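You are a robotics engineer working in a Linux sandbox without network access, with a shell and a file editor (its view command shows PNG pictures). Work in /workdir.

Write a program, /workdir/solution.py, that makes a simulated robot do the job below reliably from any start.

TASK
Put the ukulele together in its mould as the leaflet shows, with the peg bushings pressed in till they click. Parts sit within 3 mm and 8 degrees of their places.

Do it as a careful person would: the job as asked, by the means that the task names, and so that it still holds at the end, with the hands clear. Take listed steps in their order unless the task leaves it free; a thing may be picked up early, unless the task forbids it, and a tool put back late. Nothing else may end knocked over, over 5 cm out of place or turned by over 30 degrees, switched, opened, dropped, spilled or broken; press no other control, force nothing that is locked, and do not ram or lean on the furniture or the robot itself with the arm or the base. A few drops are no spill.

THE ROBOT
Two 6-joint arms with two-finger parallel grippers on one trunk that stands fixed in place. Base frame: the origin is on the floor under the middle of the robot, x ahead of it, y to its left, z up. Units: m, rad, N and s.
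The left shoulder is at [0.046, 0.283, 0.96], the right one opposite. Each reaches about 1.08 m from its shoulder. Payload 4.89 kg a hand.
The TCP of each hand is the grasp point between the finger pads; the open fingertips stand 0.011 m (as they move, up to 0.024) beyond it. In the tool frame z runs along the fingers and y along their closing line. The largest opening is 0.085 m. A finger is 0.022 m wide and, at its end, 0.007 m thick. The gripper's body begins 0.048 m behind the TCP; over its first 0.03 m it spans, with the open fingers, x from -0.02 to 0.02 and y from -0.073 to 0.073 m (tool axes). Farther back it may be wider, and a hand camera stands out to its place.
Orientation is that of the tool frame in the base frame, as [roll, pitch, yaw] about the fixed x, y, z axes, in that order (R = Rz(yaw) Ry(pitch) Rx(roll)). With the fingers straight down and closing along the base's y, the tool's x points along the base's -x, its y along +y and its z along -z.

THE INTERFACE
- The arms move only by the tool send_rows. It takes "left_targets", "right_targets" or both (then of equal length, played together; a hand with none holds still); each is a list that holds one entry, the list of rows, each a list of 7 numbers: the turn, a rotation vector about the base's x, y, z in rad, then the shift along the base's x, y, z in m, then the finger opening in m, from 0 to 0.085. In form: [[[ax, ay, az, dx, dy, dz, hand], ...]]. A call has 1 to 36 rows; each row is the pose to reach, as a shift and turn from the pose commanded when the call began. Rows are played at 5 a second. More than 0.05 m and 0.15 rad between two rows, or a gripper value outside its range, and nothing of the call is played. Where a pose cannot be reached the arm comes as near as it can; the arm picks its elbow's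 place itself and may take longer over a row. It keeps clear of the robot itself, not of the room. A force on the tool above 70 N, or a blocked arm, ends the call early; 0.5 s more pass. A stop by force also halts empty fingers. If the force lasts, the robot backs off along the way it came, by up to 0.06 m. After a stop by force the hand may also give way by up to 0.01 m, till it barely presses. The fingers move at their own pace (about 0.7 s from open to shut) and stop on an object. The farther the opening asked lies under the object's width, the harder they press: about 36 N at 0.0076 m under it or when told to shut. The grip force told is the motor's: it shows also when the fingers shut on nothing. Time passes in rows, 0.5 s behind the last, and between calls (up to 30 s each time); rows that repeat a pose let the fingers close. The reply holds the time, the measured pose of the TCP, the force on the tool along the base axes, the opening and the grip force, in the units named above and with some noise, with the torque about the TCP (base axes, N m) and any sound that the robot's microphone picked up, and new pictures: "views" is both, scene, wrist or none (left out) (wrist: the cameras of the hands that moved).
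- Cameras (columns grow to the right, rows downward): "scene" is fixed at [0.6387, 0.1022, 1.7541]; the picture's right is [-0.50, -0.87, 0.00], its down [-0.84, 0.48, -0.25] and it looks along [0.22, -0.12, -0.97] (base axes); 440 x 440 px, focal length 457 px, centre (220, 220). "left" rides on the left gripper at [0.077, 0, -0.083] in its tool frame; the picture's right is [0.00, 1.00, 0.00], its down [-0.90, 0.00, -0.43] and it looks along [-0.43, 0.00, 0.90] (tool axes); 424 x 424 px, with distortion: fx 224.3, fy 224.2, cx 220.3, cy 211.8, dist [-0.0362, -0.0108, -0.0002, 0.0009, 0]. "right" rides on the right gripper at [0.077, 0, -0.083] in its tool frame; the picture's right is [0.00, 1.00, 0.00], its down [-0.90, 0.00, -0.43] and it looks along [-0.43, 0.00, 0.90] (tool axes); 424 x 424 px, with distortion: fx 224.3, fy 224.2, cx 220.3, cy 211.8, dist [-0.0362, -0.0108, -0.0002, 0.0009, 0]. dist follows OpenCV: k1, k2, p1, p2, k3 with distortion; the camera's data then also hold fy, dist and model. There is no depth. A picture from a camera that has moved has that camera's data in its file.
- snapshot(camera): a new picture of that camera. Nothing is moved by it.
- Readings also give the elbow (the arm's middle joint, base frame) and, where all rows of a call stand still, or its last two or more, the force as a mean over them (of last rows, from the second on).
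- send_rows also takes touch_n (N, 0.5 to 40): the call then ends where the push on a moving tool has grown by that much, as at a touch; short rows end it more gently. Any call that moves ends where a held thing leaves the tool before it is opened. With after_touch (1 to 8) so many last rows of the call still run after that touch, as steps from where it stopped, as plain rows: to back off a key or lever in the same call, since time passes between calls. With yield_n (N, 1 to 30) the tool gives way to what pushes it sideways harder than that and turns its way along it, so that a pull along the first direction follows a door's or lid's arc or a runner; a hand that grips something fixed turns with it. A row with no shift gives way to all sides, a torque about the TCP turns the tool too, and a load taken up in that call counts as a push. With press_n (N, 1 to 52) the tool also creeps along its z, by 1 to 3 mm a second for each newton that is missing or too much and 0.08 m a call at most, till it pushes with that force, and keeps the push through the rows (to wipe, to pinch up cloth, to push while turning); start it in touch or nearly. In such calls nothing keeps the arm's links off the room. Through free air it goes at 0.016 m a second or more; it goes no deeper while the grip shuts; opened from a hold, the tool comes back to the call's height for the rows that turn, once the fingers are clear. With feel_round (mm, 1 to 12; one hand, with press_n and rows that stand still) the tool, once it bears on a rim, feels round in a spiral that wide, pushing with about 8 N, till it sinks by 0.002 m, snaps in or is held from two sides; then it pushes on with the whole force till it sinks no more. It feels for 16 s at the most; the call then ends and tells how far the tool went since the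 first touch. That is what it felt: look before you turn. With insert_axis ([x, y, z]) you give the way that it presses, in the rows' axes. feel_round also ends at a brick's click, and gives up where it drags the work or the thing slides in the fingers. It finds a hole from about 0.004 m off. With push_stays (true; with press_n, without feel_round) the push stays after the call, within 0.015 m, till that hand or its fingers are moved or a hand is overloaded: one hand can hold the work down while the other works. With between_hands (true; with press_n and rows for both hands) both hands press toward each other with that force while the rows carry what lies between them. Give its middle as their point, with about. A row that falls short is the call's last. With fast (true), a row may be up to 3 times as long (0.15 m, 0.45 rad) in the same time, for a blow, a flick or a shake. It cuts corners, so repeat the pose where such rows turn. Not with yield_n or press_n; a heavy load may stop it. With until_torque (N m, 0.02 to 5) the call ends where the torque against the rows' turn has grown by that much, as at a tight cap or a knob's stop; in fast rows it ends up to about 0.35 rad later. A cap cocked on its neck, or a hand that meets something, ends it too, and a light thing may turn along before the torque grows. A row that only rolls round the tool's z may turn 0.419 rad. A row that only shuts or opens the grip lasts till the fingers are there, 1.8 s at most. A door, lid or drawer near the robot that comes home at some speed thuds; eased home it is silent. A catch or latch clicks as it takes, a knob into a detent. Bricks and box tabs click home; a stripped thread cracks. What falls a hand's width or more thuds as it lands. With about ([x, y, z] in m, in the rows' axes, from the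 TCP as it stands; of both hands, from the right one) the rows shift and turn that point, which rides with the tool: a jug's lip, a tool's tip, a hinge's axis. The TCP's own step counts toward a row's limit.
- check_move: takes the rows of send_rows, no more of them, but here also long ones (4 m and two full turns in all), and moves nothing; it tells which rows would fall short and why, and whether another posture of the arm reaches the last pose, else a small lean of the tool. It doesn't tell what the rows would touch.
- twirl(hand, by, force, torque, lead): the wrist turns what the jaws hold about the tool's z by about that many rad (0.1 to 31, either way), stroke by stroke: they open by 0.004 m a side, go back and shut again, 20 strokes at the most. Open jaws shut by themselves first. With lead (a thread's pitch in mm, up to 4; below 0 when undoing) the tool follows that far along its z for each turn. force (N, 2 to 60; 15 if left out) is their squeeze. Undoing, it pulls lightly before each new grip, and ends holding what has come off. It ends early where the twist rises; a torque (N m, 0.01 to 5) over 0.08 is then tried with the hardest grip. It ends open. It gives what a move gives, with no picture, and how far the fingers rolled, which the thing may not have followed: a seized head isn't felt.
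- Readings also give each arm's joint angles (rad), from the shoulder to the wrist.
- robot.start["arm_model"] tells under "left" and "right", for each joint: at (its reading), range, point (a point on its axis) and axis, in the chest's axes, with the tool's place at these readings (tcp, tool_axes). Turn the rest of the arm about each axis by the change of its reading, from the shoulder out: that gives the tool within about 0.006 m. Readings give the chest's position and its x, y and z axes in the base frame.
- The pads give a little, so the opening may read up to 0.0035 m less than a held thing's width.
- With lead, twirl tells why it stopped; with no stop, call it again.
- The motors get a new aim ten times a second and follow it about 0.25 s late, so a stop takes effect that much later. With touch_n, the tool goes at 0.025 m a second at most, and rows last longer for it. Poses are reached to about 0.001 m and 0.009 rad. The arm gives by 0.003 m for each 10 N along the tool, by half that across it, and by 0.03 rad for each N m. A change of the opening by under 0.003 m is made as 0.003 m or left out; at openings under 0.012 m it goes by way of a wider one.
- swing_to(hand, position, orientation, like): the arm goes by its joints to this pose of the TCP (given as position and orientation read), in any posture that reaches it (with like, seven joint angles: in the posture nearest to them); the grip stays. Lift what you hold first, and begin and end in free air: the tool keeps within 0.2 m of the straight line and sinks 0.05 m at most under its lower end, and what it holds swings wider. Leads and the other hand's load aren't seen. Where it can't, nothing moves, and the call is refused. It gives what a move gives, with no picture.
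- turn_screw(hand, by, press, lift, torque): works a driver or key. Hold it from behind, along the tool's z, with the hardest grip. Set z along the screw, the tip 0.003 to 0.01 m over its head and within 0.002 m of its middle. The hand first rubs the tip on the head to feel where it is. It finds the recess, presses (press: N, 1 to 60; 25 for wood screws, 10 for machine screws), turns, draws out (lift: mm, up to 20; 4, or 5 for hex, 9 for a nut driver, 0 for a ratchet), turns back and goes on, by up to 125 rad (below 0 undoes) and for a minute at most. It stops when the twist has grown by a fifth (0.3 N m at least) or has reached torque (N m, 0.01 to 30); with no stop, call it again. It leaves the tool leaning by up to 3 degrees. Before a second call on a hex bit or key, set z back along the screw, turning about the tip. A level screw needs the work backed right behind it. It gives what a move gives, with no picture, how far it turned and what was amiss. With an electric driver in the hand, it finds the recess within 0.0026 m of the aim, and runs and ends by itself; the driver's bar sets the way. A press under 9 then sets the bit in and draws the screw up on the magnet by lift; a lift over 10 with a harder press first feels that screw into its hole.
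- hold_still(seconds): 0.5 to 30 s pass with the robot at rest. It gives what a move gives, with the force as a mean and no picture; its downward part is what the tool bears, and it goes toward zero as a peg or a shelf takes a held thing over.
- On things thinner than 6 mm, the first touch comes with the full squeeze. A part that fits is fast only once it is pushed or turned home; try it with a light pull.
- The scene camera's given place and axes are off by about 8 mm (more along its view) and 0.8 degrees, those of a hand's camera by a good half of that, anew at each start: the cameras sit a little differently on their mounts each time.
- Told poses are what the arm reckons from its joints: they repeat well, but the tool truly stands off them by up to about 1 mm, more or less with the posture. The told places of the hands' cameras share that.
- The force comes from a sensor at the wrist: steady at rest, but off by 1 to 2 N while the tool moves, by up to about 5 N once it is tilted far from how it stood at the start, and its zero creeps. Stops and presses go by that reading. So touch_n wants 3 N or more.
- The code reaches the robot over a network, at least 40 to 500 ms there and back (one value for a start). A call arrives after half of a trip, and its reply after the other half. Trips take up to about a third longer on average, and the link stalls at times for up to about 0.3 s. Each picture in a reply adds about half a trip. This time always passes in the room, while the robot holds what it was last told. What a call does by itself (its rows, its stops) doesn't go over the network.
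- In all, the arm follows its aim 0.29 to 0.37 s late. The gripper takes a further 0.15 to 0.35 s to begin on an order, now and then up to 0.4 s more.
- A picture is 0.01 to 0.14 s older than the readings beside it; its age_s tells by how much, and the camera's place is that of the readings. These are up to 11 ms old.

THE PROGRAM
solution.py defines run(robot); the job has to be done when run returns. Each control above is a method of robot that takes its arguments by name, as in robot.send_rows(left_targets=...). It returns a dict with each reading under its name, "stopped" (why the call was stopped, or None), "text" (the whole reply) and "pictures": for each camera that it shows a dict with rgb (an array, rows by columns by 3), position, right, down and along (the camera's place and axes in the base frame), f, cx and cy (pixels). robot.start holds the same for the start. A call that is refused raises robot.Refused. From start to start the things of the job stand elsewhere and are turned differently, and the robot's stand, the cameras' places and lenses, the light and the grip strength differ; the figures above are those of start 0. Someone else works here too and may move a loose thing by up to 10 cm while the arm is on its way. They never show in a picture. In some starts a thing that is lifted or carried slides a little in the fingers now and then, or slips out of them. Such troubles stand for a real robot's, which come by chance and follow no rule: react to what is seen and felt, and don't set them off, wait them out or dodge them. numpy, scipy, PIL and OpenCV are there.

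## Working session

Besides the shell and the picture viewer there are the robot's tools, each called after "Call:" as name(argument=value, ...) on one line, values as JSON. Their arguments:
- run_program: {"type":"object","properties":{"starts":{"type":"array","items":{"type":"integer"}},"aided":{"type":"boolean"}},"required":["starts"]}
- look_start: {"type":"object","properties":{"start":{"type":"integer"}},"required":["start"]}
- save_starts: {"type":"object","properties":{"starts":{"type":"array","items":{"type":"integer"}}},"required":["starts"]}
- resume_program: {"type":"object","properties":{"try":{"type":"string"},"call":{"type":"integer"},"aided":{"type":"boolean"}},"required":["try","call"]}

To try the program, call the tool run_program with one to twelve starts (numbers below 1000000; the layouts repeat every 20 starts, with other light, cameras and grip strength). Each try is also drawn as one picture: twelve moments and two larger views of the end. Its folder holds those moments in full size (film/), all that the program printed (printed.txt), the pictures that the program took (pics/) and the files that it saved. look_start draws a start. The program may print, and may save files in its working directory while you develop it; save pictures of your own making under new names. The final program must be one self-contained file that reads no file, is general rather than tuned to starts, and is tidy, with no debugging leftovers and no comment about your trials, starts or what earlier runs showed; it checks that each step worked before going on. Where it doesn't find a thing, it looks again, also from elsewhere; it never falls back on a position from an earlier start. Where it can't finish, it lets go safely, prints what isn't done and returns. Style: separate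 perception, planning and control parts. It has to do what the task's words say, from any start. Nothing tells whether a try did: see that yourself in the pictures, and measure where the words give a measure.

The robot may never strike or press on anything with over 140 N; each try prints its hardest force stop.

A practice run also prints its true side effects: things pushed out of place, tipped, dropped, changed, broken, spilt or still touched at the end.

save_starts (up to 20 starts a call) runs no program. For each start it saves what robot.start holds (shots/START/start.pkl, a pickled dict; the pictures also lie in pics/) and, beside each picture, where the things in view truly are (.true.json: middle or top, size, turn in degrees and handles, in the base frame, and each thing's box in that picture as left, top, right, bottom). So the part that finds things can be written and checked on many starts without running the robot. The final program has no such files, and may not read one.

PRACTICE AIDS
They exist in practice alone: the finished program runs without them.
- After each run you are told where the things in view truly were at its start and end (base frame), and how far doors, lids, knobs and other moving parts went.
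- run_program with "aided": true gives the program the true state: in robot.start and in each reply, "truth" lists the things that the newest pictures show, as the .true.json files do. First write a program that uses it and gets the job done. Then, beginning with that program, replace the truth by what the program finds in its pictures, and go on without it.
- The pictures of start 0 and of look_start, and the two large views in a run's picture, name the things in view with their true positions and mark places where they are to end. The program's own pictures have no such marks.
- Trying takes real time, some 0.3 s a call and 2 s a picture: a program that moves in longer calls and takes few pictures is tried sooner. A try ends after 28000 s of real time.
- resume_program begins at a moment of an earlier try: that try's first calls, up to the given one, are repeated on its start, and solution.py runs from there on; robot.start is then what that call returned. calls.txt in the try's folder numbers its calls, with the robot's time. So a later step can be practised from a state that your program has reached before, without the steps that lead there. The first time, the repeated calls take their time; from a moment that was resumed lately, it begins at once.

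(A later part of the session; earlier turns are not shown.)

```bash
cd /workdir/dev; cat src/t_job.py
```

```text
@dataclass
class Hold:
    """A part in a hand; 'up' is the direction, in the tool's frame, in which it was lifted."""
    arm: Arm
    thing: Thing
    grip: Grip
    up: np.ndarray

    @property
    def pose(self):
        return self.arm.pose @ self.grip.tool.inv

    @property
    def bulk(self):
        return self.arm.bulk(self.grip.tool.inv(part_cloud(self.thing.kind)))

    def keys(self, step):
        return self.grip.tool.inv(np.c_[np.array(step.keys) * MM, np.zeros(len(step.keys))])


HOVER = 2.5
ROUNDS, PATIENCE = 26, 12
STRADDLE = 7.5 * MM
SURVEY = {"left": [(-280, -190), (-290, 10), (-190, 85), (-80, 85), (30, 0), (-70, -200)],
          "right": [(190, -190), (175, 10), (55, -10), (50, -215)]}


class Job:
    """The assembly, step by step."""

    def __init__(self, robot):
        self.robot = robot
        self.arms = {side: Arm(robot, side) for side in ("left", "right")}
        self.models = {side: arm.model for side, arm in self.arms.items()}
        self.bench = self.working = self.hold = None

    # ---- getting about

    def relief(self):
        return self.bench.relief(without=self.hold and self.hold.thing)

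    def airspace(self):
        """What a hand has to clear in flight; things that are not of the kit count as 6 cm high."""
        return Relief(self.bench.floor + 0.06, self.bench.pieces())

    def hover(self, arm, pose):
        """Flies the empty hand to the pose, or as near to it as is clear and in reach."""
        arm.fly(arm.model.in_reach(clear_of(self.relief(), pose, arm.bulk(), 0.011)), self.airspace())

    def approach(self, arm, pose):
        """Brings the empty hand to a pose near by, over everything if it has to turn."""
        if abs(arm.model.posture(pose)[5] - arm.model.posture(arm.aim)[5]) > 0.15:
            self.hover(arm, pose)
        arm.sidle(pose)

    def draw_out(self, least=0.0):
        """Lifts the held part out of whatever it sticks in. If it has jammed there, the hand lets go of it."""
        arm, kind = self.hold.arm, self.hold.thing.kind
        sunk = max(least, -self.relief().clearance(self.hold.pose(part_cloud(kind))))
        if sunk > 2 * MM and arm.feel(arm.model.in_reach(arm.aim.shifted(Z * sunk), 0.3).p - arm.aim.p, force=15):
            self.release()
            raise Trouble(f"the {kind.name} has jammed")

    def carry(self, target):
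        """Takes the held part to where the tool has this pose, slowly and low over the bench."""
        arm, thing, bench = self.hold.arm, self.hold.thing, self.bench
        relief = Relief(bench.floor, bench.pieces(without=thing) + [bench.mould(piece) for piece in bench.CLUTTER])
        path = np.array([arm.aim.p, target.p]) if thing.kind.stand else even_path(bench, relief, arm.aim.p, target.p)
        arm.move(low_route(arm.model, relief, arm.aim, target, path, self.hold.bulk))

    def park(self, arm):
        spot_below = np.r_[arm.model.base[:2] + (0.55, 0), self.bench.floor + 0.04]
        arm.fly(vantage(arm.model, spot_below, 0.3), self.airspace())

    def nearer_side(self, point):
        return "left" if point[1] > self.bench.mould.p[1] - 0.075 else "right"

    def use(self, side):
        """Clears the bench for this arm."""
        if self.working not in (None, side):
            self.park(self.arms[self.working])
        self.working = side
        return self.arms[side]

    # ---- looking

    def view(self, side, point, distance):
        arm = self.use(side)
        self.hover(arm, vantage(arm.model, point, distance))
        return arm.look()

    def overview(self, side, shift=0):
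        """Pictures of this arm's half of the bench."""
        return [self.view(side, self.bench.mould(np.array([u + shift, v + shift, 25]) * MM), 0.23) for u, v in SURVEY[side]]

    def locate_mould(self):
        """The mould as the scene camera has it. If it doesn't show, the hands draw back for another look."""
        scene = self.robot.start["pictures"]["scene"]
        for needed in (1.35, 1.3, 1.15):
            mould, score = find_mould(Picture(scene, told_pose(scene)))
            if score > needed:
                return mould
            for arm in self.arms.values():
                arm.go(arm.aim.shifted((-0.05, 0.06 * np.sign(arm.model.base[1]), 0.02)))
            scene = self.robot.snapshot(camera="scene")["pictures"]["scene"]
        raise Trouble("the mould is not to be seen")

    def survey(self):
        """Finds the mould, calibrates both hand cameras on it, and finds the parts."""
        self.bench, pictures = Bench(self.locate_mould()), []
        for side, arm in self.arms.items():
            views = self.overview(side)
            arm.mount, mould, fit = calibrate(views, self.bench.mould)
            if fit.match < 0.55:
                raise Trouble("the hand's camera does not find the mould")
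            if not pictures:
                self.bench = Bench(mould)
            arm.correct(self.bench.mould.p - mould.p)
            arm.model.floor = self.bench.floor
            for picture in views:
                picture.tool = picture.tool.shifted(arm.offset)
                picture.aim(arm.mount)
            pictures += views
        self.bench.take_stock(pictures)
        if any(map(self.bench.missing, self.bench.SEARCH_ORDER)):
            self.bench.take_stock(self.overview("right", -35) + self.overview("left", 35))

    def views_round(self, kind, point, phase=0):
        """Three pictures of the place where a part may lie, from directions that turn with the phase (degrees)."""
        side = self.nearer_side(point)
        self.use(side).asked = WIDEST
        point = np.r_[point[:2], self.bench.relief().height(point, 10) + 0.005]
        return [self.view(side, point + 0.04 * heading((angle + phase) * DEG), 0.155 + kind.radius / 2)
                for angle in (70, 190, 310)]

    def look_for(self, kind, seat, last, pictures):
        """Finds a missing part: in the pictures of its last pose if it is there, else anywhere on the bench."""
        bench = self.bench
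        score, thing = best_find(pictures, kind, bench, last, seat, 0.11) if pictures else (0, None)
        for shift, enough in ((15, SURE), (-25, LIKELY)):
            if score < enough:
                wide = self.overview(self.working, shift) + self.overview(other_side(self.working), shift)
                for pose in sightings(wide, kind, bench, *bench.area, 4):
                    if score < SURE:
                        other = best_find(self.views_round(kind, pose(kind.middle), shift), kind, bench, pose, seat, 0.035)
                        score, thing = max((score, thing), other, key=lambda entry: entry[0])
        if score < FAINT:
            raise Trouble(f"no {kind.name} is to be found")
        bench.add(thing)
        return thing

    def look_closely(self, arm, thing, tool):
        """Measures a loose thing once more, from behind the pose that is to take it."""
        pictures = []
        if thing.kind.is_long:
            self.hover(arm, looking(thing.middle, 0.09 + thing.kind.radius, tool.R))
            pictures.append(arm.look())
        elif thing.astray:
            pictures.append(self.view(arm.side, thing.middle, 0.13))
        self.hover(arm, stepped_back(tool, 0.015))
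        pose = relocate(thing, pictures + [arm.look()], self.bench)
        if pose is None and len(self.bench.tried(thing)) < 2:
            raise Trouble(f"the {thing.kind.name} does not show where it was")
        thing.pose = pose or thing.pose

    def sight(self):
        """Measures how the part sits in the fingers. Returns the picture, with the part hidden."""
        arm, kind, grip = self.hold.arm, self.hold.thing.kind, self.hold.grip
        picture = arm.look()
        pose = measure_held(picture, kind, self.hold.pose, grip.point, arm.pose.R @ self.hold.up)
        if pose is None:
            raise Trouble(f"the {kind.name} is not in the fingers")
        self.hold.grip = Grip(grip.pinch, pose.inv @ arm.pose)
        picture.hide(pose, kind.pieces)
        return picture

    def find_seat(self, pictures, step, host, place, thing):
        """The pose that a part should take, as these pictures have it; 'place' is that pose in its host."""
        point = host.pose(place.p)
        for picture in pictures:
            cover(picture, [other for other in self.bench.things if other not in (host, thing)], point[2] + step.sunk * MM)
        shape = step.landmarks or (host.kind.shape if host.kind is MOULD else host.kind.shape.on_any_ground)
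        return measure_host(pictures, shape, host.pose, point) @ place

    def seated_pose(self, picture, step, host, thing):
        """The pose in which a picture shows the part in its seat; None if it doesn't."""
        kind, around, picture = step.kind, picture.twin(), picture.twin()
        around.hide(host.pose @ step.seat, kind.pieces)
        seat = self.find_seat([around], step, host, step.seat, thing)
        cover(picture, [other for other in self.bench.things if other is not thing], seat(kind.corners)[:, 2].max())
        pose = measure_seated(picture, step, seat)
        if pose is None or np.linalg.norm(pose(kind.corners) - seat(kind.corners), axis=1).max() > 2.5 * MM:
            return None
        return None if kind in BARS and self.bench.discolouring([picture], kind, pose, step.sunk) > 0.6 else pose

    # ---- taking a part and setting it down

    def pinch(self, arm, thing, grip, pose):
        """Closes the fingers on the thing, which is at this pose."""
        arm.fingers(0)
        least = 1.5 * MM if thing.astray or not grip.pinch.steady else max(grip.width - 3.5 * MM, grip.width / 2)
        if not least < arm.opening < grip.width + 2.5 * MM:
            raise Trouble(f"the fingers missed the {thing.kind.name}")
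        self.hold = Hold(arm, thing, Grip(grip.pinch, pinched(grip, pose.inv @ arm.pose)), way_out(arm.pose) @ arm.pose.R)
        arm.holds = True

    def take(self, arm, thing, grip):
        """Takes a loose thing from above. For a stray one that lies low, the fingertips feel for the ground."""
        arm.asked, relief = grip.opening, self.bench.relief(without=thing)
        self.bench.note_try(thing, thing.pose @ grip.tool)
        self.look_closely(arm, thing, thing.pose @ grip.tool)
        tool = thing.pose @ grip.tool
        arm.sidle(clear_of(self.relief(), tool, arm.bulk(), 5 * MM))
        room = relief.clearance(tool(arm.bulk()))
        deeper = room + 1.5 * MM if thing.astray and room < 2 * MM else 0.0
        if arm.feel(tool.p - arm.aim.p - Z * deeper, force=4):
            if arm.pose.p[2] > tool.p[2] + (1.5 + thing.astray) * MM:
                raise Trouble(f"the fingers met something at the {thing.kind.name}")
            arm.go(arm.aim.shifted(Z * 0.7 * MM))
        elif thing.kind.pocket and not thing.astray:
            arm.settle(tool, grip.tool.inv(grip.point)[None], 0.25 * MM, along=tool.R[:, 1])
        self.pinch(arm, thing, grip, thing.pose)
        if thing.astray:
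            self.draw_out(6 * MM)

    def release(self):
        hold, self.hold = self.hold, None
        hold.thing.pose = hold.arm.held_at @ hold.grip.tool.inv
        hold.arm.loosen()

    def set_down(self, tool):
        """Carries the held part to where the tool has this pose, lowers it till it bears, and lets go."""
        arm = self.hold.arm
        self.carry(clear_of(self.relief(), tool, self.hold.bulk, 6 * MM))
        arm.feel(Z * (tool.p[2] - arm.aim.p[2] - 3 * MM), force=2.5, pace=0.002)
        self.release()

    def rise(self, arm):
        """Lifts the open hand off what it has set down."""
        arm.go(arm.model.in_reach(arm.aim.shifted(way_out(arm.aim) * 0.02), 0.3), 0.008)

    def let_go(self, planner):
        """Sets down what is held, where it came from if that is in reach, and lifts the hand clear."""
        arm = self.hold.arm if self.hold else self.arms[self.working]
        try:
            if arm.holds:
                grip = self.hold.grip
                stops = [stop for stop in (self.hold.thing.pose, *planner.stops) if planner.setting(arm.side, grip, stop) < np.inf]
                self.set_down(stops[0] @ grip.tool if stops else arm.aim.shifted(-Z * self.relief().clearance(arm.aim(self.hold.bulk))))
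        except Trouble as trouble:
            print(f"{planner.kind.name}: {trouble}")
        if self.hold:
            self.release()
        elif not arm.asked:
            arm.loosen()
        self.rise(arm)

    def ferry(self, arm, brace, plan):
        """Takes a brace aslant and sets it down on the free bench."""
        arm.asked, way = plan.opening, way_out(plan.tool) * 0.016
        self.approach(arm, plan.tool.shifted(way))
        if arm.feel(-way):
            arm.go(arm.aim.shifted(Z * 0.7 * MM))
        arm.fingers(0)
        if not 4 * MM < arm.opening < 14 * MM:
            raise Trouble(f"the fingers missed the {brace.kind.name}")
        self.hold, arm.holds = Hold(arm, brace, Grip(brace.kind.pinches[0], brace.pose.inv @ arm.pose), -Z), True
        self.set_down(plan.landing.shifted(-Z * 3 * MM))
        arm.fingers(0.022)

    def shove(self, arm, thing, poses, drags=False):
        """Moves a part along the bench with the shut fingers; to drag it, they keep pressing on its top."""
        self.approach(arm, poses[0].shifted(Z * 0.012))
        if arm.feel(-Z * (0.017 if drags else 0.012)) and drags:
            arm.push(4, len(poses), poses[-1])
            arm.ease_off()
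        elif not drags:
            arm.play(poses[1:], touch_n=12)
        thing.pose = thing.pose.shifted((arm.pose.p - poses[0].p) * (1, 1, 0))

    def bring_near(self, brace):
        """Brings a brace that lies too far off for a square grip nearer to the free bench, if there is a way."""
        model = self.models["left"]
        for has_looked in (False, True):
            ferry = plan_ferry(self.bench, model, brace)
            shove = None if ferry else plan_shove(self.bench, model, brace)
            if not ferry and not shove:
                return False
            arm, tool = self.use("left"), ferry.tool if ferry else shove[0]
            arm.asked = ferry.opening if ferry else 0.0
            if not has_looked:
                self.bench.note_try(brace, tool)
                self.look_closely(arm, brace, tool)
        if ferry:
            self.ferry(arm, brace, ferry)
        else:
            self.shove(arm, brace, shove)
        return True

    def go_round(self, thing, planner):
        """Takes a part and sets it down in a better pose, if there is a way."""
        if plan := planner.detour():
            self.take(self.use(plan.side), thing, plan.grip)
            self.set_down(plan.goal @ self.hold.grip.tool)
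        return bool(plan)

    def sweep(self, thing, planner):
        """Slides a part to a better place, if there is a way."""
        if plan := planner.sweep():
            arm = self.use(plan.side)
            arm.asked = 0.0
            self.bench.note_try(thing, plan.poses[0])
            self.hover(arm, plan.poses[0])
            self.shove(arm, thing, plan.poses, plan.drags)
        return bool(plan)

    def restage(self, thing, planner):
        """Brings a part that can't go to its seat as it lies into a better pose."""
        if not (lies_far(self.bench, thing) and self.bring_near(thing)
                or self.go_round(thing, planner) or self.sweep(thing, planner)):
            raise Trouble(f"there is no way to take the {thing.kind.name}")

    def hand_over(self, plan):
        """Passes the held part to the other hand."""
        giver, taker, thing = self.hold.arm, self.arms[plan.side], self.hold.thing
        self.carry(plan.meeting @ self.hold.grip.tool)
        self.sight()
        pose = self.hold.pose
        tool = pose @ plan.grip.tool
        near = backed(tool, 0.05)
        if pose.apart(plan.meeting)[1] > 8 * DEG or not taker.model.reaches(tool, near):
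            raise Trouble(f"the {thing.kind.name} has turned in the fingers")
        taker.asked = plan.grip.opening + RELEASE_GAP
        taker.fly(self.aside(taker, near), self.airspace())
        try:
            taker.move(straight(taker.aim, near, 0.03) + straight(near, tool, 0.008))
            self.pinch(taker, thing, plan.grip, pose)
        except Trouble:
            self.withdraw(taker)
            raise
        self.working = plan.side
        self.withdraw(giver)
        taker.fingers(0)

    @staticmethod
    def aside(arm, pose):
        """A pose above this one and toward the arm's own side."""
        return arm.model.in_reach(pose.shifted((0, 0.13 * np.sign(arm.model.base[1]), 0.07)))

    def withdraw(self, arm):
        """Takes a hand away from a part that the other one holds."""
        arm.fingers(0.02)
        away = backed(arm.aim, 0.05)
        arm.move(straight(arm.aim, away, 0.015) + straight(away, self.aside(arm, away), 0.03))
        self.park(arm)

    # ---- putting it in

    def lower(self, step, seat, width):
        """Lowers the held part from over its seat. Returns whether it went in."""
        arm, grip = self.hold.arm, self.hold.grip
        tool = seat @ grip.tool
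        depth = max(step.drop * MM, overlap(tool, (grip.width, grip.slack), self.relief())) if step.drop else -1.5 * MM

        def is_in():
            x, y, z = self.hold.pose.p - seat.p
            return z + max(0.0, np.hypot(x, y) - MM) < (depth if step.drop else step.early * MM) + 1.5 * MM

        over = (seat @ (step.lead or Pose()) @ grip.tool).shifted(Z * (step.entry + HOVER) * MM)
        arm.sidle(over)
        arm.settle(over, self.hold.keys(step), step.play * MM)
        if step.lead and (arm.feel(-Z * step.entry * MM, pace=0.002) or arm.play([tool.shifted(Z * HOVER * MM)], touch_n=6)):
            return False
        for force in (3, 6) if step.drop else (4,):
            arm.feel(Z * (tool.p[2] + depth - arm.aim.p[2]), force=force, pace=0.002)
            if is_in():
                break
        if not is_in() and step.nudge:
            arm.push(step.nudge, 8)
            if step.kind is PEG:
                self.twist_in(is_in)
            if not is_in():
                arm.feel_round(width)
                arm.push(step.nudge, 5)
            arm.ease_off()
        if step.kind is NUT and abs(drift := seat.inv(self.hold.pose.p)[1]) > MM:
            arm.feel(-seat.R[:, 1] * drift, force=8)
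        return is_in()

    def twist_in(self, is_in):
        """Turns a peg to and fro on its slot, till it sinks in."""
        arm, axis = self.hold.arm, Pose(self.hold.pose.p)
        local = axis.inv @ arm.aim
        for angle in np.array([1, 2, 0, -1, -2, -3, -4, -2, 0, 2, 3, 4, 2, 0]) * 7.5 * DEG:
            end = axis @ Pose(R=turn(Z * angle)) @ local
            if not is_in() and arm.model.reaches(end):
                arm.push(4, 5, end)
                if self.hold.pose.p[2] < axis.p[2] - 0.6 * MM:
                    arm.push(8, 8)

    def rock_in(self, step, seat, short):
        """Rocks a brace into its notches, feeling for the far one's back. Returns whether it went in."""
        arm, grip = self.hold.arm, self.hold.grip
        plan = plan_rocking(arm.model, step.kind, seat, grip, short)
        if not plan:
            raise Trouble(f"the {step.kind.name} cannot be brought to its seat")
        entry, way, onward = plan
        arm.sidle(entry[0])
        arm.settle(entry[0], self.hold.keys(step), step.play * MM)
        unloaded = arm.force[2]
        arm.go(entry[1], 1.2 * MM)
        if not arm.feel(onward * (short + 3.5) * MM, force=4, pace=MM):
            return False
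        miss = onward * (onward @ (arm.pose.p - way[0].p))
        if arm.play([pose.shifted(miss) for a, b in zip(way, way[1:]) for pose in straight(a, b, 1.2 * MM)]):
            return False
        bears = arm.feel(Z * ((seat @ grip.tool).p[2] - arm.aim.p[2] - 4.5 * MM), force=9, pace=0.002)
        return (bears or arm.force[2] > unloaded + 2.5) and (self.hold.pose.p - seat.p)[2] < 1.3 * MM

    def insert(self, step, host, place):
        """Carries the held part over its seat and lowers it in. Returns the seat."""
        arm, thing, relief = self.hold.arm, self.hold.thing, self.relief()
        for attempt in range(2 if thing.kind in BRACES else 4):
            pictures = []
            for back, *aside in step.views:
                view = stepped_back(host.pose @ place @ self.hold.grip.tool, (step.entry + HOVER) * MM, back * MM)
                view = view.shifted(host.pose.R[:, :2] @ aside * MM)
                view = arm.model.in_reach(clear_of(relief, view, self.hold.bulk, 5 * MM), 0.1)
                if attempt or pictures:
                    arm.sidle(view)
                else:
                    self.carry(view)
                pictures.append(self.sight())
            seat = self.find_seat(pictures, step, host, place, thing)
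            if self.rock_in(step, seat, 2.2 + attempt) if thing.kind in BRACES else self.lower(step, seat, 1 + attempt):
                return seat
            self.draw_out()
        raise Trouble(f"the {thing.kind.name} does not go in")

    def shake_down(self, arm):
        """Sways a bushing that has caught on the rim of its hole till it drops in under the fingertips."""
        middle = arm.aim
        for offset in (0, 1, -1, 0, 1.5, -1.5, 0.5, -0.5):
            arm.fingers(STRADDLE)
            if arm.opening < STRADDLE + 2.5 * MM:
                arm.go(middle)
                return
            start = middle.shifted(ahead(middle) * offset * MM)
            arm.move([start.shifted(Z * MM), start])
            arm.fingers(0.017)
            arm.move([start.shifted(start.R[:, 1] * y * MM) for y in (1, 2, 3, 3.5, 3.5, 1, -1, -2, -3, -3.5, -3.5, 0)])
        raise Trouble("the bushing does not drop into its hole")

    def press_home(self, arm, seat):
        """Presses on a bushing's flange, a fingertip to each side of the post, till it clicks or sinks flush."""
        def height():
            return arm.pose(hand_cloud(round(STRADDLE / MM))[0])[:, 2].min() - seat(BUSHING.corners)[:, 2].max()

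        arm.go(arm.aim.shifted(Z * (3.4 * MM - height())))
        over, proud = arm.aim, -np.inf
        for force in (34, 40, 46, 46):
            self.shake_down(arm)
            arm.feel(-Z * 0.008, pace=0.002)
            level = height()
            clicked, proud = level < min(proud - 1.3 * MM, 0.5 * MM), max(proud, level)
            if not clicked:
                clicked = "snap" in arm.push(force, 9)
                arm.ease_off()
            arm.fingers(0.014)
            arm.go(over, 0.004)
            if clicked:
                return
        if level > 0:
            raise Trouble("the bushing did not click")

    def inspect(self, arm, step, host, thing):
        """Looks whether the part sits in its seat."""
        relief, kind = self.relief(), step.kind
        above = clear_of(relief, arm.aim, arm.bulk(), 0.012)
        if kind.is_long:
            arm.go(above, 0.015)
            picture = self.view(arm.side, thing.middle, 0.09 + kind.radius)
        else:
            arm.sidle(clear_of(relief, stepped_back(above, 0), arm.bulk(), 0.012))
            picture = arm.look()
        pose = self.seated_pose(picture, step, host, thing)
        if pose is None:
            raise Trouble(f"the {kind.name} does not show in its place")
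        thing.pose = pose
        self.bench.blot(thing, [picture])

    def fit(self, step, thing, host, plan):
        """Takes a part, puts it in and checks that it sits."""
        if plan.fetch:
            self.take(self.use(other_side(plan.side)), thing, plan.fetch)
            self.hand_over(plan)
        else:
            self.take(self.use(plan.side), thing, plan.grip)
        arm = self.hold.arm
        seat = self.insert(step, host, host.pose.inv @ plan.goal)
        self.release()
        thing.pose = seat
        if step.kind is BUSHING:
            self.press_home(arm, seat)
        thing.seated = True
        self.inspect(arm, step, host, thing)

    # ---- a whole step

    def look_again(self, step, host, thing):
        """Finds a part anew, be it in its seat or anywhere else."""
        kind, seat, bench = step.kind, host.pose @ step.seat, self.bench
        bench.things.remove(thing)
        pictures = self.views_round(kind, thing.middle, 40 * len(bench.tried(thing)[1:]))
        if np.hypot(*(thing.middle - seat(kind.middle))[:2]) < 0.05 and (thing.seated or kind is not BUSHING):
            poses = list(filter(None, (self.seated_pose(picture, step, host, thing) for picture in pictures)))
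            if len(poses) > 1:
                bench.things.append(Thing(kind, poses[0].toward(poses[1], 0.5), seated=True))
                bench.blot(bench.things[-1], pictures[:1])
                return bench.things[-1]
        found = self.look_for(kind, seat, thing.pose, pictures)
        found.pose = read_like(kind, found.pose, thing.pose)
        return found

    def next_part(self, step, host):
        """A loose part for the step. One that has not been seen yet is looked for."""
        for thing in self.bench.of_kind(step.kind, False):
            return thing
        self.bench.album = []
        return self.look_for(step.kind, host.pose @ step.seat, None, [])

    def do(self, step):
        """Seats one part. Whenever something goes wrong, it lets go, looks again and starts afresh.

        After every second vain try at a part where it lies, it is first slid elsewhere.
        """
        host, mishaps, self.bench.tries = self.bench.of_kind(step.host, True)[0], 0, []
        thing = self.next_part(step, host)
        self.bench.blot(thing)
        for _ in range(ROUNDS):
            planner = Planner(self.bench, self.models, thing, step, host.pose)
            try:
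                if len(planner.tried) % 3 < 2 or not self.sweep(thing, planner):
                    if plan := planner.direct(thing.pose):
                        return self.fit(step, thing, host, plan)
                    self.restage(thing, planner)
                self.rise(self.arms[self.working])
            except Trouble as trouble:
                print(f"{step.kind.name}: {trouble}")
                self.let_go(planner)
                mishaps += 1
            thing = self.look_again(step, host, thing)
            if thing.seated:
                return
            if mishaps == PATIENCE:
                break
        raise Trouble(f"the {step.kind.name} could not be put in")

    def stand_clear(self):
        if self.bench and self.working:
            self.park(self.arms[self.working])


def run(robot):
    job, steps = Job(robot), leaflet()
    try:
        job.survey()
        while steps:
            job.do(steps[0])
            steps.pop(0)
    except Trouble as trouble:
        print(f"Stopped: {trouble}. Not put in: {', '.join(step.kind.name for step in steps)}.")
    try:
        job.stand_clear()
    except Trouble as trouble:
        print(f"The hand is not clear: {trouble}.")
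```

```bash
cd /workdir/dev; cat src/h_bench.py src/s_arm.py
```

```text
MOUNT_PRIOR = np.array([4, 4, 8, 7, 7, 7]) * MM
FEW_EDGES = 12


def fit_fingers(picture):
    """How a hand's camera sits, from the look of its fingers alone, as a twist of the mount."""
    views = [(picture, finger_edges(picture.opening), lambda twist: CAMERA_MOUNT.nudged(twist).inv)]
    sideways = (-7, -3.5, 0, 3.5, 7)
    starts = [np.r_[x, y, z, 0, 0, 0] * MM for x in sideways for y in sideways for z in (-14, -7, 0, 7, 14)]
    fits = [fit_edges(views, MOUNT_PRIOR * (1, 1, 1, 0, 0, 0), (4, 2), start) for start in starts]
    fits = [fit_edges(views, MOUNT_PRIOR, (3, 2, 1.5), fit.values) for fit in sorted(fits, key=lambda f: -f.match)[:8]]
    return max(fits, key=lambda fit: fit.match).values


def calibrate(pictures, mould):
    """Finds how a hand's camera sits, and where the mould stands, from several views of it."""
    fingers = [picture.twin(uncovered=True) for picture in pictures[:3]]
    twist = fit_fingers(fingers[0])
    for picture in pictures:
        picture.aim(CAMERA_MOUNT.nudged(twist))
    middle = mould(MOULD.middle)
    stances = [standing(MOULD, mould.p[2] + step) for step in np.arange(-30, 31, 7.5) * MM]
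    yaws = mould.yaw + np.arange(-4, 4.1, 0.5) * DEG
    mould = Search(pictures, MOULD, middle - 0.045, middle + 0.045).best(stances, yaws=yaws)[0][1]
    views = [(picture, finger_edges(picture.opening), lambda v: CAMERA_MOUNT.nudged(v[:6]).inv) for picture in fingers]
    views += [(picture, MOULD.shape,
               lambda v, tool=picture.tool: (tool @ CAMERA_MOUNT.nudged(v[:6])).inv @ mould.nudged(v[6:]))
              for picture in pictures]
    fit = fit_edges(views, np.r_[MOUNT_PRIOR, sureness(5, 5, 0.03, 1)], (6, 4, 3, 2, 1.5, 1.5), np.r_[twist, np.zeros(6)])
    found = mould.nudged(fit.values[6:])
    return CAMERA_MOUNT.nudged(fit.values[:6]), Pose.level(found.p, found.yaw), fit


@dataclass(eq=False)
class Thing:
    """Something on the bench. A part is 'astray' if it doesn't stand as the kit is laid out."""
    kind: Kind
    pose: Pose
    seated: bool = False
    astray: bool = False

    @property
    def shape(self):
        return self.kind.look(self.pose) if self.astray else self.kind.shape.above(self.kind.pocket)

    @property
    def middle(self):
        return self.pose(self.kind.middle)

    @property
    def pieces(self):
        return [self.pose(piece) for piece in self.kind.pieces]


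class Relief:
    """How high things stand on the bench, as a map."""

    def __init__(self, floor, pieces):
        corners = np.concatenate(pieces)[:, :2]
        self.corner, self.size = corners.min(0) - 0.09, np.int32((np.ptp(corners, axis=0) + 0.18) / MM)
        self.heights = np.full(self.size[::-1], floor, np.float32)
        for piece in sorted(pieces, key=lambda piece: piece[:, 2].max()):
            outline = cv2.convexHull(np.int32((piece[:, :2] - self.corner) / MM * 16))
            cv2.fillConvexPoly(self.heights, outline, float(max(piece[:, 2].max(), floor)), shift=4)
        self.widened = {0: self.heights}

    def height(self, points, margin_mm=0):
        """The height of the highest thing within the margin of each point, or the lowest for a margin below 0."""
        if margin_mm not in self.widened:
            form = cv2.MORPH_ELLIPSE if margin_mm <= 10 else cv2.MORPH_RECT
            widen = cv2.dilate if margin_mm > 0 else cv2.erode
            self.widened[margin_mm] = widen(self.heights, cv2.getStructuringElement(form, (2 * abs(margin_mm) + 1,) * 2))
        cells = np.clip(np.rint((points[..., :2] - self.corner) / MM).astype(int), 0, self.size - 1)
        return self.widened[margin_mm][cells[..., 1], cells[..., 0]]

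    def clearance(self, points, margin_mm=0):
        return float(np.min(points[..., 2] - self.height(points, margin_mm)))


def cover(picture, things, level):
    """Hides what the things cover of all that lies under this level."""
    picture.hide(Pose(), [np.maximum(piece, (-9, -9, level)) for thing in things for piece in thing.pieces
                          if piece[:, 2].max() > level + 1.5 * MM], margin=1)


def best_views(pictures, point, count=3):
    return sorted(pictures, key=lambda picture: -picture.view_of(point))[:count]


def lying_frame(kind, pose):
    """Axes at a brace's middle, with y along it toward the robot's left and z up, and its half sizes."""
    along = pose.R[:, 1] * np.sign(pose.R[:, 1] @ (-0.4, 1, 0))
    up = max(pose.R.T[::2], key=lambda axis: abs(axis[2]))
    up = up * np.sign(up[2])
    frame = Pose(pose(kind.middle), np.c_[cross(along, up), along, up])
    return frame, frame.inv(pose(kind.corners)).max(0)


def rested(kind, pose, ground):
    """The pose in which a brace at this place comes to rest on the ground."""
    frame, half = lying_frame(kind, pose)
    marks = np.linspace(-half[1], half[1], 81)
    heights = ground.height(frame(np.outer(marks, Y)), 1)
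    slopes = np.tan(np.arange(-20, 20.1, 0.1) * DEG)
    levels = (heights - np.outer(slopes, marks)).max(1)
    best = np.argmin(levels + 1e-3 * np.abs(slopes))
    R = turn(Z * (bearing(frame.R[:, 1]) - np.pi / 2)) @ turn(X * np.arctan(slopes[best]))
    return Pose(np.r_[frame.p[:2], levels[best] + half[2]], R) @ frame.inv @ pose


def evenness(picture, kind, pose):
    """Near 1 if a brace's top has one colour from end to end, and that colour ends with it."""
    frame, half = lying_frame(kind, pose)
    marks = np.r_[np.linspace(-1, 1, 30) * (half[1] - 2.5 * MM), np.array([-1, 1]) * (half[1] + 4 * MM)]
    pixels = picture.project(frame(np.outer(marks, Y) + half * Z))
    colours, shown = picture.sample(picture.log, pixels), picture.shows(pixels)
    if shown[:30].sum() < 10:
        return 0.3
    change = colours - np.median(colours[:30][shown[:30]], axis=0)
    alike = (np.ptp(change, axis=1) < 0.12) & (np.abs(change.mean(1)) < 0.25)
    return alike[:30][shown[:30]].mean() ** 3 * 0.6 ** np.sum(alike[30:] | ~shown[30:])


def shade(pictures, kind, pose, sunk):
    """How light a part shows inside its outline and above a height (mm), as a log; NaN if that can't be told."""
    points = np.concatenate([piece.mean(0) + 0.55 * (piece - piece.mean(0)) for piece in kind.pieces])
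    points = pose(np.maximum(points, (-1, -1, (sunk + 2) * MM * bool(sunk))))
    found = []
    for picture in pictures:
        pixels = picture.project(points)
        found += list(picture.sample(picture.log, pixels)[picture.shows(pixels)].mean(1))
    return np.median(found) if len(found) > 3 and not kind.is_shiny else np.nan


def spot(pictures, kind, bench, low, high, count, earlier=()):
    """The poses of up to count parts that stand as they are laid out, between two corners, best first."""
    prior, stances, ground = sureness(3, 0.3, kind.slant, 5), bench.stances(kind), bench.relief()
    starts = Search(pictures, kind, low, high, earlier).best(stances, count + 4)
    if kind in BRACES:
        middle = starts[0][1](kind.middle)
        near = Search(pictures, kind, middle - 0.015, middle + 0.015)
        starts += [near.best([stance])[0] for stance in stances]
    found = []
    for score, pose in starts:
        if score > 0.35:
            views = best_views(pictures, pose(kind.middle))
            for spans in [(5, 3), (3, 2, 1.5)][kind not in BRACES:]:
                pose = rested(kind, pose, ground) if kind in BRACES else pose
                pose, fit = refit(kind.shape.above(kind.pocket), pose, pivot_of(kind, pose), views, prior, spans)
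            if fit.match > kind.likeness and fit.seen > 15:
                even = max(evenness(view, kind, pose) for view in views) if kind in BRACES else 1
                found.append((score * fit.match * even, pose))
    chosen = []
    for _, pose in sorted(found, key=lambda entry: -entry[0]):
        if all(np.linalg.norm(pose(kind.middle) - other(kind.middle)) > 0.007 for other in chosen):
            chosen.append(pose)
    return chosen[:count]


class Bench:
    """What is known to stand on the bench.

    'homes' are the poses of the big parts on their stands and 'shades' how light each kind showed at first.
    The 'album' shows the bench without the part in work; 'tries' tell where that part lay and how the tool went for it.
    Beyond the kit, to both sides, other things may stand: the 'CLUTTER'.
    """
    SEARCH_ORDER = [SOUNDBOARD, NECK, TRAY, FRETBOARD, RACK, LONG_BRACE, SHORT_BRACE, BRIDGE, SADDLE, NUT,
                    BUSHING, PEG, PIN]
    CLUTTER = [block(-550, -215, 300, 400, 0, 45), block(410, -100, 300, 600, 0, 45)]

    def __init__(self, mould):
        self.mould, self.floor = mould, mould.p[2]
        self.things = [Thing(MOULD, mould, seated=True)]
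        self.homes, self.shades, self.album, self.tries = {}, {}, [], []
        corners = self.places((-400, 300), (-320, 160))
        self.area = corners.min(0), corners.max(0)

    def of_kind(self, kind, seated):
        return [thing for thing in self.things if thing.kind is kind and thing.seated == seated]

    def missing(self, kind):
        return (4 if kind in (PEG, BUSHING, PIN) else 1) - sum(thing.kind is kind for thing in self.things)

    def pieces(self, without=None):
        return [piece for thing in self.things if thing is not without for piece in thing.pieces]

    def relief(self, without=None):
        return Relief(self.floor, self.pieces(without))

    def places(self, along, across):
        """Points on the bench at all pairs of these distances (mm) from the mould's origin."""
        return self.mould(np.array(list(product(along, across, (0,)))) * MM)

    def stances(self, kind):
        found = [standing(kind, self.floor + rest * MM) for rest in kind.rests]
        if kind in BRACES:
            found += [standing(kind, self.floor + rest * MM, turn(Y * np.pi / 2)) for rest in (0, 8)]
        return found

    def take_stock(self, pictures):
        """Looks in the pictures for all that is missing."""
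        self.album += [picture.twin() for picture in pictures]
        hidden = []
        for kind in filter(self.missing, self.SEARCH_ORDER):
            for thing in self.things:
                if thing not in hidden and (thing.kind.pinches or thing.seated):
                    hidden.append(thing)
                    for picture in pictures:
                        picture.hide(thing.pose, thing.kind.pieces, margin=0)
            for pose in spot(pictures, kind, self, *self.area, self.missing(kind)):
                self.add(Thing(kind, pose))
                self.shades[kind] = shade(best_views(pictures, pose(kind.middle)), kind, pose, kind.pocket)

    def add(self, thing):
        """Notes a part, and the stand under it. A peg hides its button, but its pocket holds that along the tray."""
        kind = thing.kind
        for tray in self.of_kind(TRAY, False):
            if kind is PEG and not thing.astray and thing.pose.p[2] > self.floor + 2 * MM:
                thing.pose = Pose.level(thing.pose.p, tray.pose.yaw)
        if kind.stand and kind not in self.homes and not thing.astray:
            self.homes[kind] = thing.pose
            self.things.append(Thing(kind.stand, Pose.level(thing.middle, self.mould.yaw).at_height(self.floor)))
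        self.things.append(thing)

    def blot(self, thing, newer=()):
        """Takes a part's place out of the album, and adds newer pictures of it."""
        for picture in self.album:
            picture.hide(thing.pose, thing.kind.pieces)
        self.album += newer

    def discolouring(self, pictures, kind, pose, sunk=0.0):
        """How much lighter or darker than at first a part would be if it were in this pose."""
        return np.nan_to_num(abs(shade(pictures, kind, pose, sunk) - self.shades.get(kind, np.nan)))

    def note_try(self, thing, tool):
        self.tries.append((copy(thing), tool))

    def tried(self, thing):
        """The poses in which the tool has gone for a part that still lies as it did then."""
        return [tool for then, tool in self.tries
                if np.linalg.norm(then.middle - thing.middle) < 6 * MM and abs(then.pose.tilt - thing.pose.tilt) < 0.4]

    def is_cluttered(self, point):
        place = self.mould.inv(point)[:2]
        return any(np.all((piece.min(0)[:2] < place) & (place < piece.max(0)[:2])) for piece in self.CLUTTER)


def relocate(thing, pictures, bench):
    """The pose of a loose thing that should still lie where it was; None if it doesn't."""
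    kind = thing.kind
    for picture in pictures:
        cover(picture, [other for other in bench.things if other is not thing], thing.pose(kind.corners)[:, 2].max())
    yaw = 0 if kind.is_round and abs(thing.pose.R[2, 2]) > 0.9 else 2
    pose, fit = refit(thing.shape, thing.pose, pivot_of(kind, thing.pose), pictures,
                      sureness(2, 0.45, kind.slant, yaw), (6, 4, 2.5, 1.5, 1.5)[2 * thing.astray:])
    return pose if fit.match > 0.5 - 0.1 * thing.astray and fit.seen > 10 else None


def agreement(picture, shape, pose, span=1.0):
    """The share of a part's edges that show within a span (pixels); its ends count as much as its sides."""
    placed = picture.camera.inv @ pose
    edges = shape(placed.inv.p)
    edges = edges.only(picture.shows(picture.pixels(placed(edges.point))))
    if len(edges.point) < 3:
        return 0.0
    edges, shares = balanced(edges)
    offset, weight = picture.find_edges(*picture.normals(edges, placed), edges.tint, max(span, 1.5))
    return float(shares @ ((np.abs(offset) < span) & (weight > 0.2)) / shares.sum())


def measure_held(picture, kind, expected, point, up):
    """The pose of a part that should be in the fingers, though it may have slid; None if it doesn't show.

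    'up' is the direction in which the part was lifted off its ground; its place is surest that way.
    If the fingers hide it, it is taken to be where they pinched it.
    """
    across = picture.tool.R[:, 1]
    pivot = Pose(expected(point), np.c_[cross(across, up), across, up])
    shape, local = kind.in_hand or kind.shape.on_any_ground, pivot.inv @ expected
    roll, pitch = (2, 2) if kind is PIN else (0.5, 0.25 if kind in BRACES else 0.8)
    prior = np.array([1.5 * MM, 0.5 * MM, 0.4 * MM, roll * DEG, pitch * DEG, 0.5 * DEG])
    pose, fit = refit(shape, expected, pivot, [picture], prior, (4, 3, 2, 1.5, 1.5))
    if fit.seen < FEW_EDGES:
        return expected
    best = agreement(picture, shape, pose)
    if best < 0.8:
        pitches = range(-30, 31, 3) if kind in (PIN, *BRACES) else (0, -3, 3)
        slides = [np.array([x * MM, 0, z * MM, 0, pitch * DEG, 0])
                  for x, z, pitch in product(range(-8, 9, 2), (0, -2, -4, -6), pitches)]
        slides.sort(key=lambda slide: np.linalg.norm(slide * (10, 0, 10, 0, 0.3, 0))
                    - agreement(picture, shape, pivot.nudged(slide) @ local, 2.5))
        needed = max(best + 0.15, 0.85) if best > 0.45 else 0.6
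        loose = prior + (0, 0, 0.8 * MM, 0, 1.2 * DEG, 0)
        for slide in slides[:6]:
            moved = pivot.nudged(slide)
            other, fit = refit(shape, moved @ local, moved, [picture], loose, (3, 2, 1.5, 1.5))
            if fit.seen >= FEW_EDGES and (score := agreement(picture, shape, other)) > needed:
                pose, best, needed = other, score, score + 0.02
    return pose if best > 0.45 else None


def measure_host(pictures, shape, pose, point):
    """Where a seated part is, as these pictures have it, most surely near the point."""
    prior, pivot = sureness(1.2, 0.6, 0.15, 0.3), Pose(point, pose.R)
    found, fit = refit(shape, pose, pivot, pictures, prior, (4, 3, 2, 1.5, 1.5))
    for angle in np.arange(6) * np.pi / 3:
        if fit.match < 0.8:
            other = refit(shape, pose, pivot, pictures, prior, (3, 2, 1.5, 1.5), np.r_[heading(angle) * 2 * MM, 0, 0, 0])
            if other[1].match > fit.match + 0.1:
                found, fit = other
    return found if fit.match > 0.4 and fit.seen > 10 else pose


def shows_dot(picture, seat):
    """Whether the pale dot on a pin's head shows within two millimetres of where it belongs."""
    steps = np.arange(-2, 2.1, 0.5) * MM
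    shifts = np.array(list(product(steps, steps, (0,))))
    marks = np.array([0 * Z] + [3 * heading(angle) for angle in np.arange(8) * np.pi / 4]) + PIN_DOT * Z
    light = picture.sample(picture.log, picture.project(seat(marks * MM) + shifts[:, None])).mean(2)
    return np.max(light[:, 0] - light[:, 1:].max(1)) > 0.35


def measure_seated(picture, step, seat):
    """The pose of a part that should be in its seat; None if it doesn't show there."""
    kind = step.kind
    if kind is PIN:
        return seat if shows_dot(picture, seat) else None
    yaw = 0 if kind.is_round else 2
    shape = kind.shape.above(step.sunk).on_any_ground
    pose = refit(shape, seat, pivot_of(kind, seat), [picture], sureness(1.5, 0.5, 0.3, yaw), (4, 3, 2, 1.5, 1.5))[0]
    return pose if agreement(picture, shape, pose) > 0.68 else None


# ======================================================================================
# Control
# ======================================================================================

class Trouble(Exception):
    """A step did not go as planned."""


class Arm:
    """One arm with its gripper and camera. If it 'holds' a part, 'held_at' is the pose at which it last had it."""

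    def __init__(self, robot, side):
        self.robot, self.side = robot, side
        self.offset = np.zeros(3)
        self.model = Kinematics(robot.start, side)
        self.read(robot.start)
        self.mount = self.told_mount = self.pose.inv @ told_pose(robot.start["pictures"][side])
        self.aim, self.asked = self.pose, min(self.opening, WIDEST)
        self.holds, self.held_at, self.free_moves = False, self.pose, 0
        self.dice = np.random.default_rng(0)

    def correct(self, offset):
        """Adds the offset to all readings, so that both arms agree on where things are."""
        self.offset = self.offset + offset
        self.pose, self.aim = self.pose.shifted(offset), self.aim.shifted(offset)

    def read(self, reply):
        R = Rotation.from_euler("xyz", reply[f"{self.side}_orientation"]).as_matrix()
        self.pose = Pose(reply[f"{self.side}_position"] + self.offset, R)
        self.opening = reply[f"{self.side}_gripper_width"]
        self.force = np.array(reply[f"{self.side}_force"])
        self.reply = reply

    def play(self, poses, **options):
        """Sends the poses as rows. Returns why the arm stopped early, or None."""
        for first in range(0, len(poses), 36):
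            part = poses[first:first + 36]
            rows = [[*map(float, turn_vector(pose.R @ self.aim.R.T)), *map(float, pose.p - self.aim.p),
                     float(self.asked)] for pose in part]
            try:
                self.read(self.robot.send_rows(**{f"{self.side}_targets": [rows]}, **options))
            except self.robot.Refused as refusal:
                raise Trouble(f"a move was refused: {refusal}") from refusal
            stopped = self.reply["stopped"]
            if not stopped and "out of reach" in self.reply["text"] and self.pose.apart(part[-1])[0] > 3 * MM:
                stopped = "the arm fell short"
            if stopped and "row's line" in stopped:
                way = unit(part[-1].p - self.aim.p)
                self.aim = self.aim.shifted(way * (way @ (self.pose.p - self.aim.p)))
            else:
                self.aim = self.pose if stopped or "press_n" in options else part[-1]
            if stopped or "press_n" in options:
                self.free_moves = 0
            is_parted = "left the tool" in (stopped or "")
            if is_parted or self.opening > 1.2 * MM:
                self.held_at = self.pose
            if self.holds and (is_parted or self.opening < 1.2 * MM):
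                self.holds = False
                raise Trouble("the part slipped out of the fingers")
            if is_parted:
                nearest = np.argmin([np.dot(self.pose.apart(pose), (1, 0.3)) for pose in part])
                return self.play(poses[first + nearest:], **options)
            if stopped:
                return stopped
        return None

    def move(self, poses, rest=1):
        """Moves through free air. Where the arm comes to rest shows what it truly aims at."""
        stopped = self.play(poses + poses[-1:] * rest)
        if stopped:
            raise Trouble(stopped)
        distance, angle = self.aim.apart(self.pose)
        self.free_moves = 1 if distance > 1.3 * MM or angle > 0.7 * DEG else min(self.free_moves + 1, 8)
        self.aim = self.aim.toward(self.pose, 1 / self.free_moves)

    def go(self, target, pace=0.03):
        self.move(straight(self.aim, target, pace))

    def sidle(self, target):
        """Goes to a pose near by: up, across and down."""
        level = max(self.aim.p[2], target.p[2])
        first, last = self.aim.at_height(level), target.at_height(level)
        rise = straight(self.aim, first, 0.008) + [first] if level > self.aim.p[2] + MM else []
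        sink = [last] + straight(last, target, 0.012) if level > target.p[2] + 3 * MM else [target]
        self.move(rise + straight(first, last, 0.02) + sink)

    def bulk(self, load=()):
        """Points on the hand, as wide as it is and as it will be, and on what it holds."""
        openings = {round(self.opening / MM), round(max(self.asked, self.opening * bool(len(load))) / MM)}
        return np.concatenate([*(part for opening in openings for part in hand_cloud(opening)),
                               np.reshape(load, (-1, 3))])

    def fly(self, target, relief):
        """Takes the empty hand to the target, well over everything."""
        self.move(high_route(self.model, relief, self.aim, target, self.bulk()))

    def settle(self, target, keys, play, along=None):
        """Brings the keys, points in the tool frame, within play of their places, seen from above.

        The motors stop anywhere within half a millimetre of their aim, so the arm steps aside
        and back till it stops well. With 'along', only the miss in that direction counts.
        """
        counted = np.diag([1.0, 1, 0]) if along is None else np.outer(along, along)
        for attempt in range(8):
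            misses = (self.pose(keys) - target(keys)) @ counted
            allowed = play * (1 + attempt / 8)
            if np.linalg.norm(misses, axis=1).max() < allowed:
                return
            if np.linalg.norm(misses - misses.mean(0), axis=1).max() > 0.55 * allowed:
                spin = -np.sign(self.model.posture(target)[5]) * self.dice.uniform(0.015, 0.03)
                self.move([Pose(target.p, turn(Z * spin) @ target.R), target], rest=0)
            else:
                aim = Pose(target(keys).mean(0) - self.pose.R @ keys.mean(0), self.aim.R)
                aside = heading(self.dice.uniform(0, 2 * np.pi)) if along is None else along * self.dice.choice((-1, 1))
                self.move([aim.shifted(aside * self.dice.uniform(1.5, 2.5) * MM), aim], rest=0)

    def feel(self, step, force=3.0, pace=0.004):
        """Moves by step till the tool meets something. Returns whether it did."""
        stopped = self.play(straight(self.aim, self.aim.shifted(step), pace), touch_n=force)
        if stopped and "as much as was asked" not in stopped:
            raise Trouble(stopped)
        return bool(stopped)

    def push(self, force, rows, end=None):
        """Presses straight down for so many rows, and meanwhile turns to the end pose. Returns what was heard."""
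        end = (end or self.aim).at_height(self.aim.p[2])
        self.play([self.aim.toward(end, (k + 1) / rows) for k in range(rows)], press_n=force, insert_axis=[0, 0, -1])
        self.aim = end.at_height(self.pose.p[2])
        return self.reply.get("heard") or ""

    def ease_off(self):
        """Takes back a push, which leaves the arm aiming deeper than it stands."""
        self.push(1, 9)

    def feel_round(self, width_mm, force=8.0):
        """Searches for a hole from where the tool bears on its rim."""
        self.play([self.aim] * 2, press_n=force, feel_round=width_mm, insert_axis=[0, 0, -1])

    def fingers(self, opening):
        self.asked, self.holds = float(np.clip(opening, 0, WIDEST)), self.holds and not opening
        self.play([self.aim] * 2)

    def loosen(self):
        """Opens the fingers just enough to let go."""
        self.fingers(max(self.opening + RELEASE_GAP, 0.012))

    def look(self):
        shot = self.robot.snapshot(camera=self.side)["pictures"][self.side]
        self.pose = told_pose(shot).shifted(self.offset) @ self.told_mount.inv
        picture = Picture(shot, None, self.pose, self.opening)
        picture.aim(self.mount)
        return picture
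```

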